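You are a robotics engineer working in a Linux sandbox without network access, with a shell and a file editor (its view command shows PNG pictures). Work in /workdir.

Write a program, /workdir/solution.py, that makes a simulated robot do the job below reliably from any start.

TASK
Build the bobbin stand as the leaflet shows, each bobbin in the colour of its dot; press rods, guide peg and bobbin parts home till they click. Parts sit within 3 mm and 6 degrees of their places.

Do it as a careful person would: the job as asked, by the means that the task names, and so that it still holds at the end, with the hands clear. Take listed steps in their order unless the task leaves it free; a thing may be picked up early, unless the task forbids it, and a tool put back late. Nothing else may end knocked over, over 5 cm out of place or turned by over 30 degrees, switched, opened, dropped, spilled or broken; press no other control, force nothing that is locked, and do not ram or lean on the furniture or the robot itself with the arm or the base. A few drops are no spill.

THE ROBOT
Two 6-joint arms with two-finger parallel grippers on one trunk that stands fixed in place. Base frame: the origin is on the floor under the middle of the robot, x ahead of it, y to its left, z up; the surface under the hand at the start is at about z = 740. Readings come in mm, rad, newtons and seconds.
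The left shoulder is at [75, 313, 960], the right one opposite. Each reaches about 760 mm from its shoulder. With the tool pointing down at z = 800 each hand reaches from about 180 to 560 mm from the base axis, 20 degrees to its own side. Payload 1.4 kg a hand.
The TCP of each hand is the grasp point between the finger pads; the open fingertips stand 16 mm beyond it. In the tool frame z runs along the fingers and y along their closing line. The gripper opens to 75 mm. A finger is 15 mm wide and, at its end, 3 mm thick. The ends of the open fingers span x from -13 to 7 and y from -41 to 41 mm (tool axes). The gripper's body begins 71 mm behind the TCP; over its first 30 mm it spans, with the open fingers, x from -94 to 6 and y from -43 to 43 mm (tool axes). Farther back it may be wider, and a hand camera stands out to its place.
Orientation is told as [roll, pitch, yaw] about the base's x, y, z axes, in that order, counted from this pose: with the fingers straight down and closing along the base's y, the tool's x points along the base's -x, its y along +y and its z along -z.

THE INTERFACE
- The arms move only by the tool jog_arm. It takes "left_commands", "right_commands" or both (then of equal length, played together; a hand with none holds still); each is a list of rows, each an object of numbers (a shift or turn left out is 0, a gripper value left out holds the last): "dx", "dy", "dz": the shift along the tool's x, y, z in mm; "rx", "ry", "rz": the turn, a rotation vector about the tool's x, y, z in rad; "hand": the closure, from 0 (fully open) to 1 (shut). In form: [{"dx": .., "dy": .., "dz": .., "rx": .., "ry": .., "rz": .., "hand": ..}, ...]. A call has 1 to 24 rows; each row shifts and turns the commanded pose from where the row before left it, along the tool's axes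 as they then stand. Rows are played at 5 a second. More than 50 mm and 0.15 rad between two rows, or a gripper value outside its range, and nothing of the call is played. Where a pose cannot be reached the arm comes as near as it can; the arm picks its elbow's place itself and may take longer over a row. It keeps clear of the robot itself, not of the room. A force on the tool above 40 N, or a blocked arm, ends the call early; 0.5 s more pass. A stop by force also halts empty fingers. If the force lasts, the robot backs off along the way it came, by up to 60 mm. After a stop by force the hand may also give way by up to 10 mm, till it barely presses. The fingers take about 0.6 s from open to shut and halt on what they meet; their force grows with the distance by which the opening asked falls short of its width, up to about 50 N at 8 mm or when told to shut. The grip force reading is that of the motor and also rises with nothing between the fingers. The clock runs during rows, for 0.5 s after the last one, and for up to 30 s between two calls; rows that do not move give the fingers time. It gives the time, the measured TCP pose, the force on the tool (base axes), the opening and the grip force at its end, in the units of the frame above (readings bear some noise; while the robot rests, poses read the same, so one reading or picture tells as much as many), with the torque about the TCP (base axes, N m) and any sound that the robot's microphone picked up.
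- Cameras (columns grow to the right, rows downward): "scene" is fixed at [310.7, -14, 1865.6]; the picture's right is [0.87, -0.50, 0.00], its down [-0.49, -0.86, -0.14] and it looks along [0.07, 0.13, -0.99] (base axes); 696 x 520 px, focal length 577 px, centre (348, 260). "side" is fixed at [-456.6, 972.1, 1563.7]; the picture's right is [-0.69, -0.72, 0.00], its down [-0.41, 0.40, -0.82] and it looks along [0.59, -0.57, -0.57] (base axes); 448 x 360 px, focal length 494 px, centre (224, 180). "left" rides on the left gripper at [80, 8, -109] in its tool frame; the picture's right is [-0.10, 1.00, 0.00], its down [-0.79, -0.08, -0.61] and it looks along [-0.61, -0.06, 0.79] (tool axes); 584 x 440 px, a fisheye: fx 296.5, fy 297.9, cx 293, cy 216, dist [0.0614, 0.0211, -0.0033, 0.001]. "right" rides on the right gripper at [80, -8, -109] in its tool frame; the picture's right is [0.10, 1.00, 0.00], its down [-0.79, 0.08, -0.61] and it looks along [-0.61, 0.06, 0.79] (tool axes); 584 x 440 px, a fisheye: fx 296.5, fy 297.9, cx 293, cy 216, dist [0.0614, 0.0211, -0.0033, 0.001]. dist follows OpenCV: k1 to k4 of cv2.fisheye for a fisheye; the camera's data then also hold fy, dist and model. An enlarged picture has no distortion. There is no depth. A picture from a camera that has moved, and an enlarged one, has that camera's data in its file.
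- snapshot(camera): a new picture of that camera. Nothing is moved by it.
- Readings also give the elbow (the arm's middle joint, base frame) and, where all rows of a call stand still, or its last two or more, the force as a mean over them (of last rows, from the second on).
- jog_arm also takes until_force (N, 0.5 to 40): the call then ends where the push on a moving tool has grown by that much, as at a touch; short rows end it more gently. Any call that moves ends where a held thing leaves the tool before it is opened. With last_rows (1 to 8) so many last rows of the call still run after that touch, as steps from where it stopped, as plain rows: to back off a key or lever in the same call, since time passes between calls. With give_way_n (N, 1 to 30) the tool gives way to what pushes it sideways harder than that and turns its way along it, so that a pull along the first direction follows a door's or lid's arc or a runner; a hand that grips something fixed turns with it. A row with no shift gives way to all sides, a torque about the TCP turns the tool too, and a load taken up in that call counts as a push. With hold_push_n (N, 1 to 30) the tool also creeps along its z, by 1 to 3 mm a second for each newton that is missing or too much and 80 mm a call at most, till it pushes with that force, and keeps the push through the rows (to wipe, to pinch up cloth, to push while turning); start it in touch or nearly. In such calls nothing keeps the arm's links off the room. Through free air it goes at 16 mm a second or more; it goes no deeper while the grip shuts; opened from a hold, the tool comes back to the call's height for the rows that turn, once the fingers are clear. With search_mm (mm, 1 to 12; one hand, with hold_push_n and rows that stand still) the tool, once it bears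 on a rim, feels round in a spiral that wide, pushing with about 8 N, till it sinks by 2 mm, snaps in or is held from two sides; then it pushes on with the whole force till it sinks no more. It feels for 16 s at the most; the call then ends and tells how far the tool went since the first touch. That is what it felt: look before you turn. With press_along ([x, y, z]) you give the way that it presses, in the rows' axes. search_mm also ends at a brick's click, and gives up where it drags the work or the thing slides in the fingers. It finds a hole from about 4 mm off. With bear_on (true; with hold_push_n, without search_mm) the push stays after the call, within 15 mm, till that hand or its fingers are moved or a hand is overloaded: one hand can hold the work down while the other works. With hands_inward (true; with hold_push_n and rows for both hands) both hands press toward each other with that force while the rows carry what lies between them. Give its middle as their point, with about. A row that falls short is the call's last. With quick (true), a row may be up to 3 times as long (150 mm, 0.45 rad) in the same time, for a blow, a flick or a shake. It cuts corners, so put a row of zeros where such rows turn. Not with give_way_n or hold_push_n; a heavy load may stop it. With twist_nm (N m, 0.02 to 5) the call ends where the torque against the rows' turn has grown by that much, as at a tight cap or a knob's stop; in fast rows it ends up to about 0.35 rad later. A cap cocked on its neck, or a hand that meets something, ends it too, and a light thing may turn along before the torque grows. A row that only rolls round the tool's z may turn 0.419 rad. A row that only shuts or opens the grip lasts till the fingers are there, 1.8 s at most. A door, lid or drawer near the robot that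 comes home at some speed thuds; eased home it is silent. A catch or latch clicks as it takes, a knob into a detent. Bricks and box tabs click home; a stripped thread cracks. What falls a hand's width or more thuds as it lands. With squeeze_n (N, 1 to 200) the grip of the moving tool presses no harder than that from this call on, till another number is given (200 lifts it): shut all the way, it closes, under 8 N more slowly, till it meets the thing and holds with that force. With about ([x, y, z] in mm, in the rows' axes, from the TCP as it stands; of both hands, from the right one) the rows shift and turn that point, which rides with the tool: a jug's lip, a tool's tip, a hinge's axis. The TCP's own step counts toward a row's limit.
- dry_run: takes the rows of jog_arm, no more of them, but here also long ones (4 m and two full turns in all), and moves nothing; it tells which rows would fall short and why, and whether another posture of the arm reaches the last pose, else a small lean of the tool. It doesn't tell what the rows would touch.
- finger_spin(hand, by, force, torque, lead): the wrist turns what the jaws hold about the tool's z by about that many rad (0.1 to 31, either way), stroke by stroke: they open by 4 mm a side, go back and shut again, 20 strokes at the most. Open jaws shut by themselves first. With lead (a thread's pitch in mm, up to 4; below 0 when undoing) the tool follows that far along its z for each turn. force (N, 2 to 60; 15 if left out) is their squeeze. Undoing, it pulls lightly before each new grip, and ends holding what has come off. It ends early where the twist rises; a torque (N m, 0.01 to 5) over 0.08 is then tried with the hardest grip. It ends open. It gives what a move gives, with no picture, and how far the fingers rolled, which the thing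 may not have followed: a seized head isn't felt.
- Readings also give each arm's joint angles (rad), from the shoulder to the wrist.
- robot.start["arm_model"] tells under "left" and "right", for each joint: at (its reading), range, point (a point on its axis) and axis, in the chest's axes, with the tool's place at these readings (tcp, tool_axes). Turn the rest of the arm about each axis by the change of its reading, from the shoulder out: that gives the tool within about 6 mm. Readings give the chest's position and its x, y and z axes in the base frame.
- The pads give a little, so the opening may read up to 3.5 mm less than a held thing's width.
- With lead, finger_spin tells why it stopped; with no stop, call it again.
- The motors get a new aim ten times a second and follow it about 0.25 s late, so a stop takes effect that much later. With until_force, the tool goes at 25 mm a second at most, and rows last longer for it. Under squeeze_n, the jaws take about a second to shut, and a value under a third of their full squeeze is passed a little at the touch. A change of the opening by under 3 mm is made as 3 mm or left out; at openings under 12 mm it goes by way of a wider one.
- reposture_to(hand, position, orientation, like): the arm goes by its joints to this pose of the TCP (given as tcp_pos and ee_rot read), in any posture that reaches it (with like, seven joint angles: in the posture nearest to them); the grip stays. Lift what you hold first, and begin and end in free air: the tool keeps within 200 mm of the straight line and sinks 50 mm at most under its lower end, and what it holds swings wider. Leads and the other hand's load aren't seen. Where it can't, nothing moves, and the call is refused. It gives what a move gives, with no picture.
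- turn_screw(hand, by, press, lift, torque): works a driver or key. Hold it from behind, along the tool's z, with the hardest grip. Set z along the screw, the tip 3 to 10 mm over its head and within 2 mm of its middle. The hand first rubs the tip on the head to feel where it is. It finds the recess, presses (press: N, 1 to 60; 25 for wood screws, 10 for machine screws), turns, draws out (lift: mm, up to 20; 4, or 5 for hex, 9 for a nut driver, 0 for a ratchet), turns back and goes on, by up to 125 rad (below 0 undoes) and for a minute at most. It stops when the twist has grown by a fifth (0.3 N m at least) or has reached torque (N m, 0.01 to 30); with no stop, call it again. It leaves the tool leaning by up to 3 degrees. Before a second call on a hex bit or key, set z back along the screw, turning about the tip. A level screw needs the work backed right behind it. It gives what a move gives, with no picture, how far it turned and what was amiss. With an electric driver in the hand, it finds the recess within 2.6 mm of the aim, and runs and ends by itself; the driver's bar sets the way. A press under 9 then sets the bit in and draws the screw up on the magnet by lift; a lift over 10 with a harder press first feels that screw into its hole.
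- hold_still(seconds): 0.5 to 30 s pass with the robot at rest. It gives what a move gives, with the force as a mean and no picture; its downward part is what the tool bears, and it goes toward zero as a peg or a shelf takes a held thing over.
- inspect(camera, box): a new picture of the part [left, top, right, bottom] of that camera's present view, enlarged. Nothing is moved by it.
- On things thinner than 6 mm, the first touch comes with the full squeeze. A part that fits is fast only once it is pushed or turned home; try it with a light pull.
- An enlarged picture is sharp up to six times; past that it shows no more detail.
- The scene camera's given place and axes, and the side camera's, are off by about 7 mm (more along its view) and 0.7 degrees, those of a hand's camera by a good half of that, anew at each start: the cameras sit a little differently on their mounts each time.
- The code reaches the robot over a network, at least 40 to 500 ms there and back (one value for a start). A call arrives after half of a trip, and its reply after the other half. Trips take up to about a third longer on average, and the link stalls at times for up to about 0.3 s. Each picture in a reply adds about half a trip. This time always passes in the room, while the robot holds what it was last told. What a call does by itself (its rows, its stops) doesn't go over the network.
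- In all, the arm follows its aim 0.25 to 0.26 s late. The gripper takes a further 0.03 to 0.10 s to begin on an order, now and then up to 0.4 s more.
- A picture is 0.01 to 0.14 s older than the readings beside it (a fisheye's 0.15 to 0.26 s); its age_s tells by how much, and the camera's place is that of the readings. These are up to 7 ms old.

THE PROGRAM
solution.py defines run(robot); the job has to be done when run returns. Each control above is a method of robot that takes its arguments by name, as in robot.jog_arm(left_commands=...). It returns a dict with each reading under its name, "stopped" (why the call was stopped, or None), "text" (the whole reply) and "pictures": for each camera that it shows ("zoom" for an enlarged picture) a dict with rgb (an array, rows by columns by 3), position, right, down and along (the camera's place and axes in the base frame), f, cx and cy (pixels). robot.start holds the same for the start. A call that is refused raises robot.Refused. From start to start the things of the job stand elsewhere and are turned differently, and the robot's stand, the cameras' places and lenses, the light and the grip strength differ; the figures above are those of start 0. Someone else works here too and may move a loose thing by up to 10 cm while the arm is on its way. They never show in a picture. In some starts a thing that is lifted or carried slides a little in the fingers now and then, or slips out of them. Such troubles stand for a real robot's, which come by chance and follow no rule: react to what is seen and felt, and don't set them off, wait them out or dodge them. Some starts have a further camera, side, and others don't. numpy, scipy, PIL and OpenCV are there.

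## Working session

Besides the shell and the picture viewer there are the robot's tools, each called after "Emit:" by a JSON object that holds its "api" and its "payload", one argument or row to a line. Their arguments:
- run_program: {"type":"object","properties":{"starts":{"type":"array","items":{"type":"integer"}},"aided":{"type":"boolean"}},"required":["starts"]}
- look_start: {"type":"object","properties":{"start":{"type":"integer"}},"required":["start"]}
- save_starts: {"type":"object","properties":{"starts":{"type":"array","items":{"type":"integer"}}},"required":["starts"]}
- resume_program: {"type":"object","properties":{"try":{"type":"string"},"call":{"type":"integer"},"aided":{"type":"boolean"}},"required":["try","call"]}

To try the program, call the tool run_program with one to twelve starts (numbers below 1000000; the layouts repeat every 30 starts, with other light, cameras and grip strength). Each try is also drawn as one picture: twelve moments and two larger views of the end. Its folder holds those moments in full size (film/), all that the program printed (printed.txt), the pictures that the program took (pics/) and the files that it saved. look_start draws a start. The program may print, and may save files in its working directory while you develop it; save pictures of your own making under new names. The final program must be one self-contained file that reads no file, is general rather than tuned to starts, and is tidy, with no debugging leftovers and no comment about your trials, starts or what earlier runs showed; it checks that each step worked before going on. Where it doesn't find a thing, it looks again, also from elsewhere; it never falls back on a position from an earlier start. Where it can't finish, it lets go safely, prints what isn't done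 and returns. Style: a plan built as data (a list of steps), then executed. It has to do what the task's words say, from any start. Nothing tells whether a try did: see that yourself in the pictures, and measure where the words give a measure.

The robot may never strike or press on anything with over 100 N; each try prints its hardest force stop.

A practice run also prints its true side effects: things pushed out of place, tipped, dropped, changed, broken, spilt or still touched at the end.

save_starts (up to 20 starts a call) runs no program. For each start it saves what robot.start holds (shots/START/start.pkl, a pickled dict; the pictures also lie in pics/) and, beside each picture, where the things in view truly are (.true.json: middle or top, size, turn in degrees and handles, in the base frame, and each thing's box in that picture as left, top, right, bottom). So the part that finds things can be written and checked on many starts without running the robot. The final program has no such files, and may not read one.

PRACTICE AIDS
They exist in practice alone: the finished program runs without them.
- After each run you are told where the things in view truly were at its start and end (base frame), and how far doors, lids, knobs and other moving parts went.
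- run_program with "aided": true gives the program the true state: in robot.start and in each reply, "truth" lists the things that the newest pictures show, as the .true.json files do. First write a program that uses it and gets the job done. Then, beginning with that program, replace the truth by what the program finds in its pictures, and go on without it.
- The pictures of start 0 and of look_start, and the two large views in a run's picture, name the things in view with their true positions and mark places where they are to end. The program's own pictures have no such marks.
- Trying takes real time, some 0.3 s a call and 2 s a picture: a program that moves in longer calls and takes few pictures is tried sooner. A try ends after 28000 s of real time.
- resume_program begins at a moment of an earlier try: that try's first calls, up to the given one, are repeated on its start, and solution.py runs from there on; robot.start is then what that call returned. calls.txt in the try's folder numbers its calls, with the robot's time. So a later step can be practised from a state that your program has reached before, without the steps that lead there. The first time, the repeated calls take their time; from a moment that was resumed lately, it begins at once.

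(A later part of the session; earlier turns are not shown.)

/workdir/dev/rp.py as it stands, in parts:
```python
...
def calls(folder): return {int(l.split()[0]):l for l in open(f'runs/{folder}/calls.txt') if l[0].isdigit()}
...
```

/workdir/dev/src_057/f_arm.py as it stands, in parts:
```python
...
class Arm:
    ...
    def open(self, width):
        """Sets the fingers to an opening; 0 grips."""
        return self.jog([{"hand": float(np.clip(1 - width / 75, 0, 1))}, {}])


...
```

View /workdir/runs/057_start303/film.png

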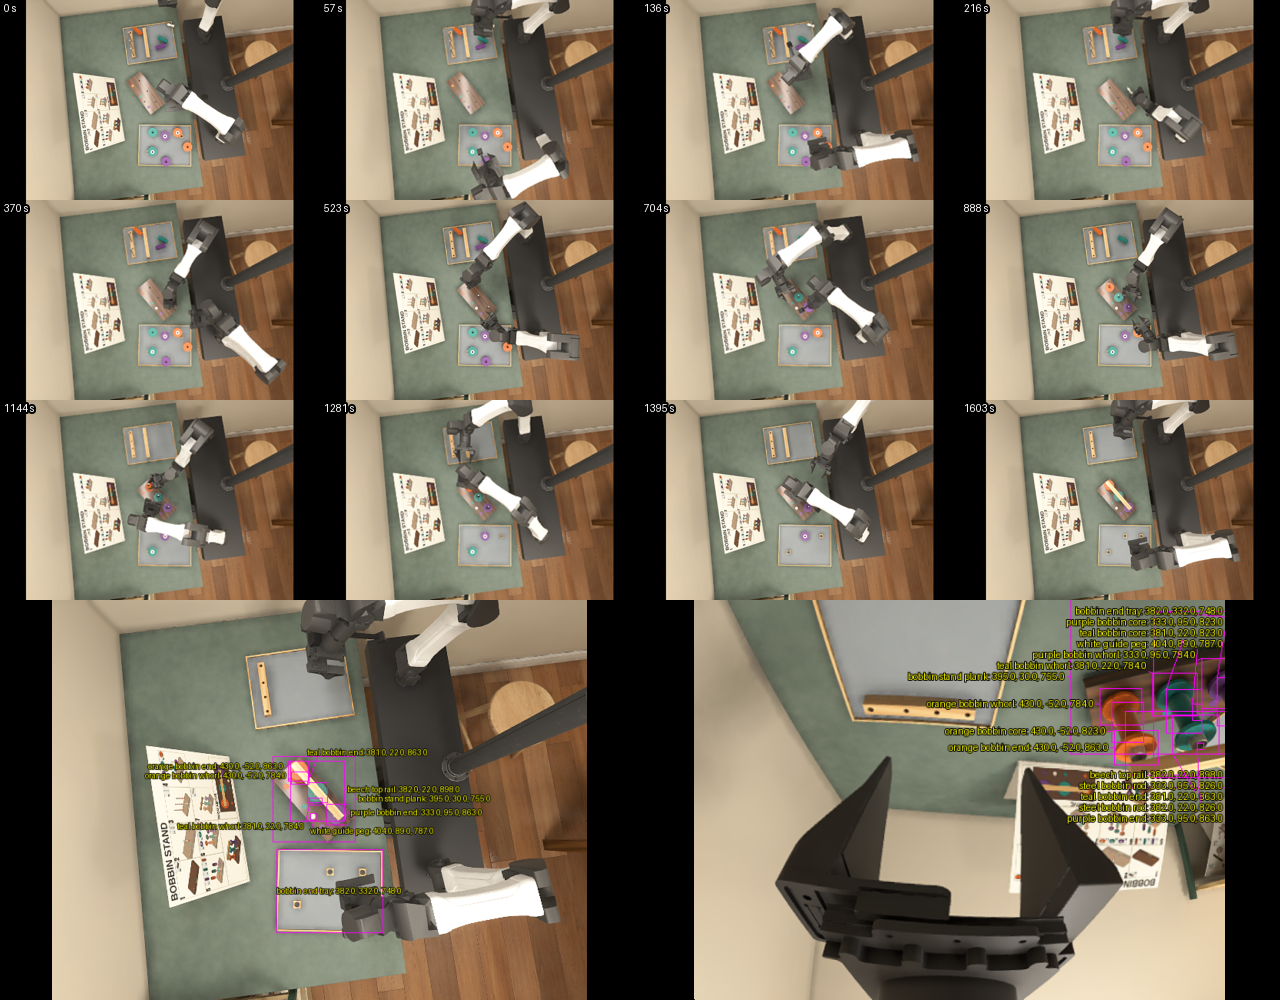

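View /workdir/runs/057_start319/film.png

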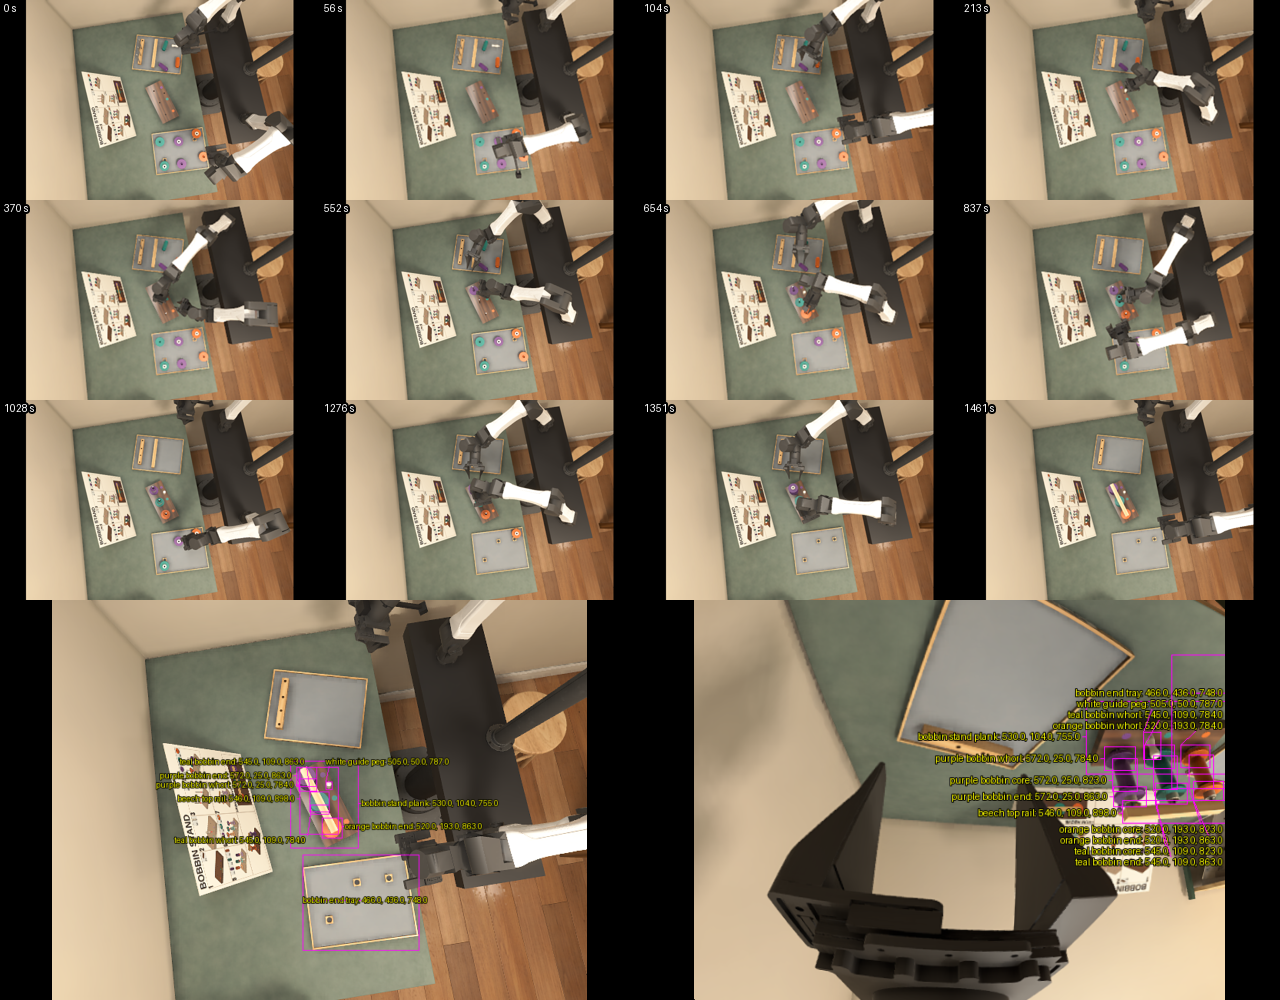

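```bash
cd /workdir && python - <<'E'
import cv2,glob,re,numpy as np,os
def sheet(run,nums,out,cols,w=320):
    T={int(l.split()[0]):l.split()[1] for l in open(f'runs/{run}/calls.txt')}
    ims=[]
    for f in nums:
        n=int(os.path.basename(f).split('_')[0]); im=cv2.resize(cv2.imread(f),(w,w*3//4)); cv2.putText(im,f'{os.path.basename(f)[:-4]} {T.get(n,0)}s',(4,16),0,.5,(0,255,255),1); ims.append(im)
    while len(ims)%cols: ims.append(ims[0]*0)
    cv2.imwrite(out,np.vstack([np.hstack(ims[i:i+cols]) for i in range(0,len(ims),cols)]))
num=lambda f:int(os.path.basename(f).split('_')[0])
F=sorted(glob.glob('runs/057_start303/pics/*.png'),key=num)
sheet('057_start303',[f for f in F if 130<=num(f)<=166],'dev/s303.png',5,256)
E
sed -n 130,168p runs/057_start303/calls.txt | tr '\n' ';'; echo; ls runs/057_start319/pics | grep scene.png | sort -n | tr '\n' ' '
```

```text
130 228.5 s jog_arm;131 230.9 s jog_arm;132 231.0 s inspect;133 237.8 s jog_arm;134 237.9 s snapshot;135 238.1 s inspect;136 238.3 s snapshot;137 238.4 s inspect;138 243.1 s jog_arm;139 243.2 s snapshot;140 248.2 s jog_arm;141 248.3 s snapshot;142 248.5 s snapshot;143 253.9 s jog_arm;144 254.0 s inspect;145 261.8 s jog_arm;146 261.9 s snapshot;147 262.0 s inspect;148 262.2 s snapshot;149 262.3 s inspect;150 264.2 s jog_arm;151 264.3 s snapshot;152 264.5 s inspect;153 264.6 s snapshot;154 264.8 s inspect;155 265.9 s jog_arm;156 266.7 s jog_arm;157 268.3 s jog_arm;158 273.7 s jog_arm;159 275.3 s jog_arm;160 280.7 s jog_arm;161 282.7 s jog_arm;162 288.1 s jog_arm;163 291.1 s jog_arm;164 293.0 s jog_arm;165 294.2 s jog_arm;166 295.6 s jog_arm;167 297.2 s jog_arm;168 298.9 s jog_arm;
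000_scene.png 001_scene.png 003_scene.png 005_scene.png 006_scene.png 007_scene.png 038_scene.png 057_scene.png 088_scene.png 111_scene.png 132_scene.png 189_scene.png 235_scene.png 285_scene.png 330_scene.png 390_scene.png 447_scene.png 504_scene.png 563_scene.png 634_scene.png 698_scene.png 713_scene.png 814_scene.png 887_scene.png 957_scene.png 978_scene.png 
```

View /workdir/dev/s303.png

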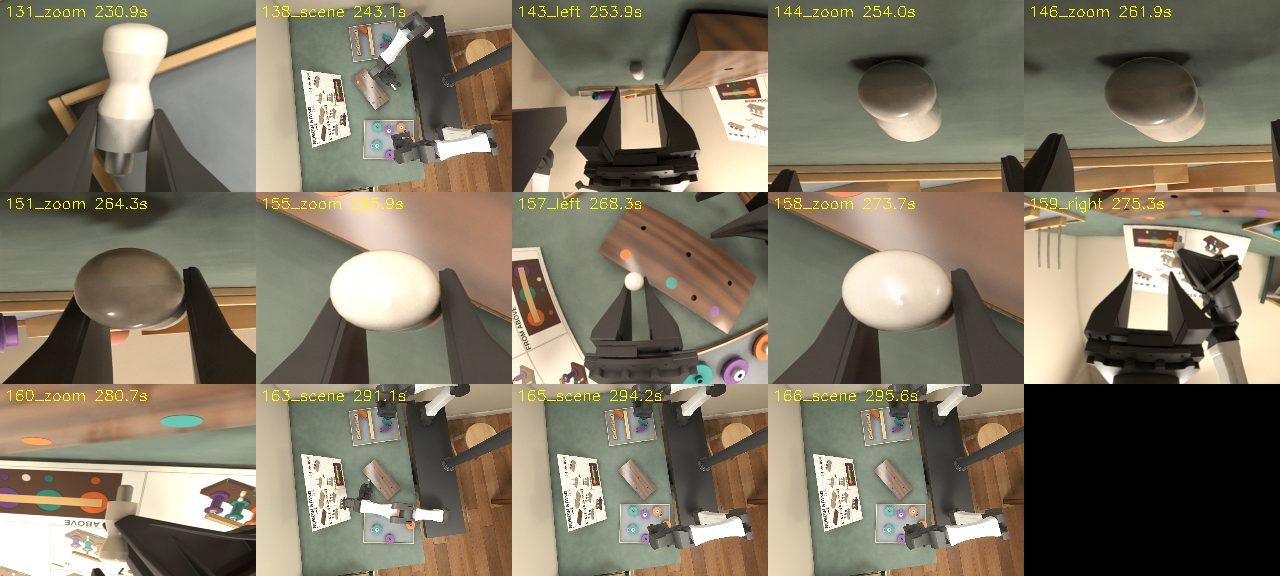

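```bash
cd /workdir && python - <<'E'
import cv2,glob,re,numpy as np,os
num=lambda f:int(os.path.basename(f).split('_')[0])
F=sorted(glob.glob('runs/057_start319/pics/*.png'),key=num)
sel=[f for f in F if 'scene' in f and num(f)>=111]+[f for f in F if num(f) in (693,695,697,699,700,702,704,706,708,710,712,714,716)]
sel=sorted(sel,key=num); ims=[]
for f in sel:
    im=cv2.resize(cv2.imread(f),(240,180)); cv2.putText(im,os.path.basename(f)[:-4],(4,16),0,.5,(0,255,255),1); ims.append(im)
while len(ims)%6: ims.append(ims[0]*0)
cv2.imwrite('dev/s319.png',np.vstack([np.hstack(ims[i:i+6]) for i in range(0,len(ims),6)]))
E
cmp solution.py dev/final_057.py && cmp solution.py runs/057_start319/solution.py && echo "solution.py is the tested file"
```

```text
solution.py is the tested file
```

View /workdir/dev/s319.png

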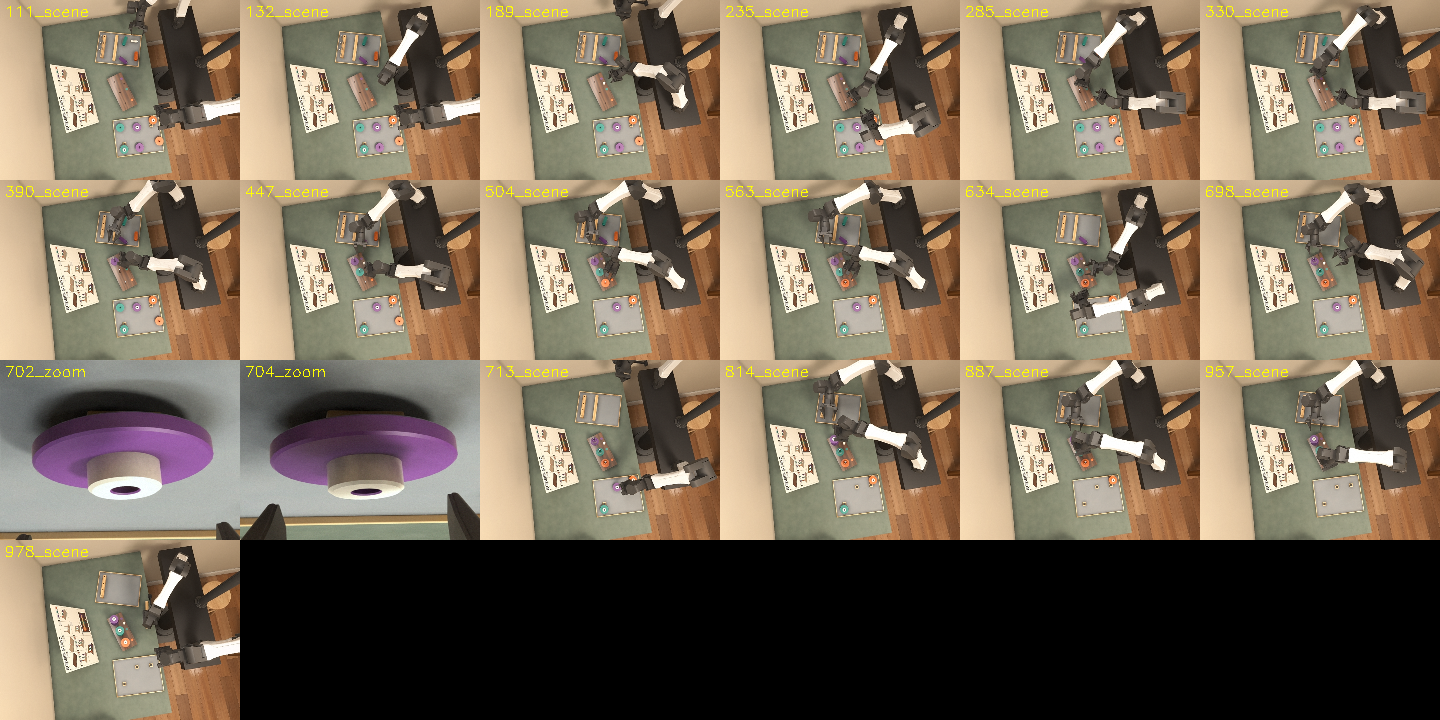

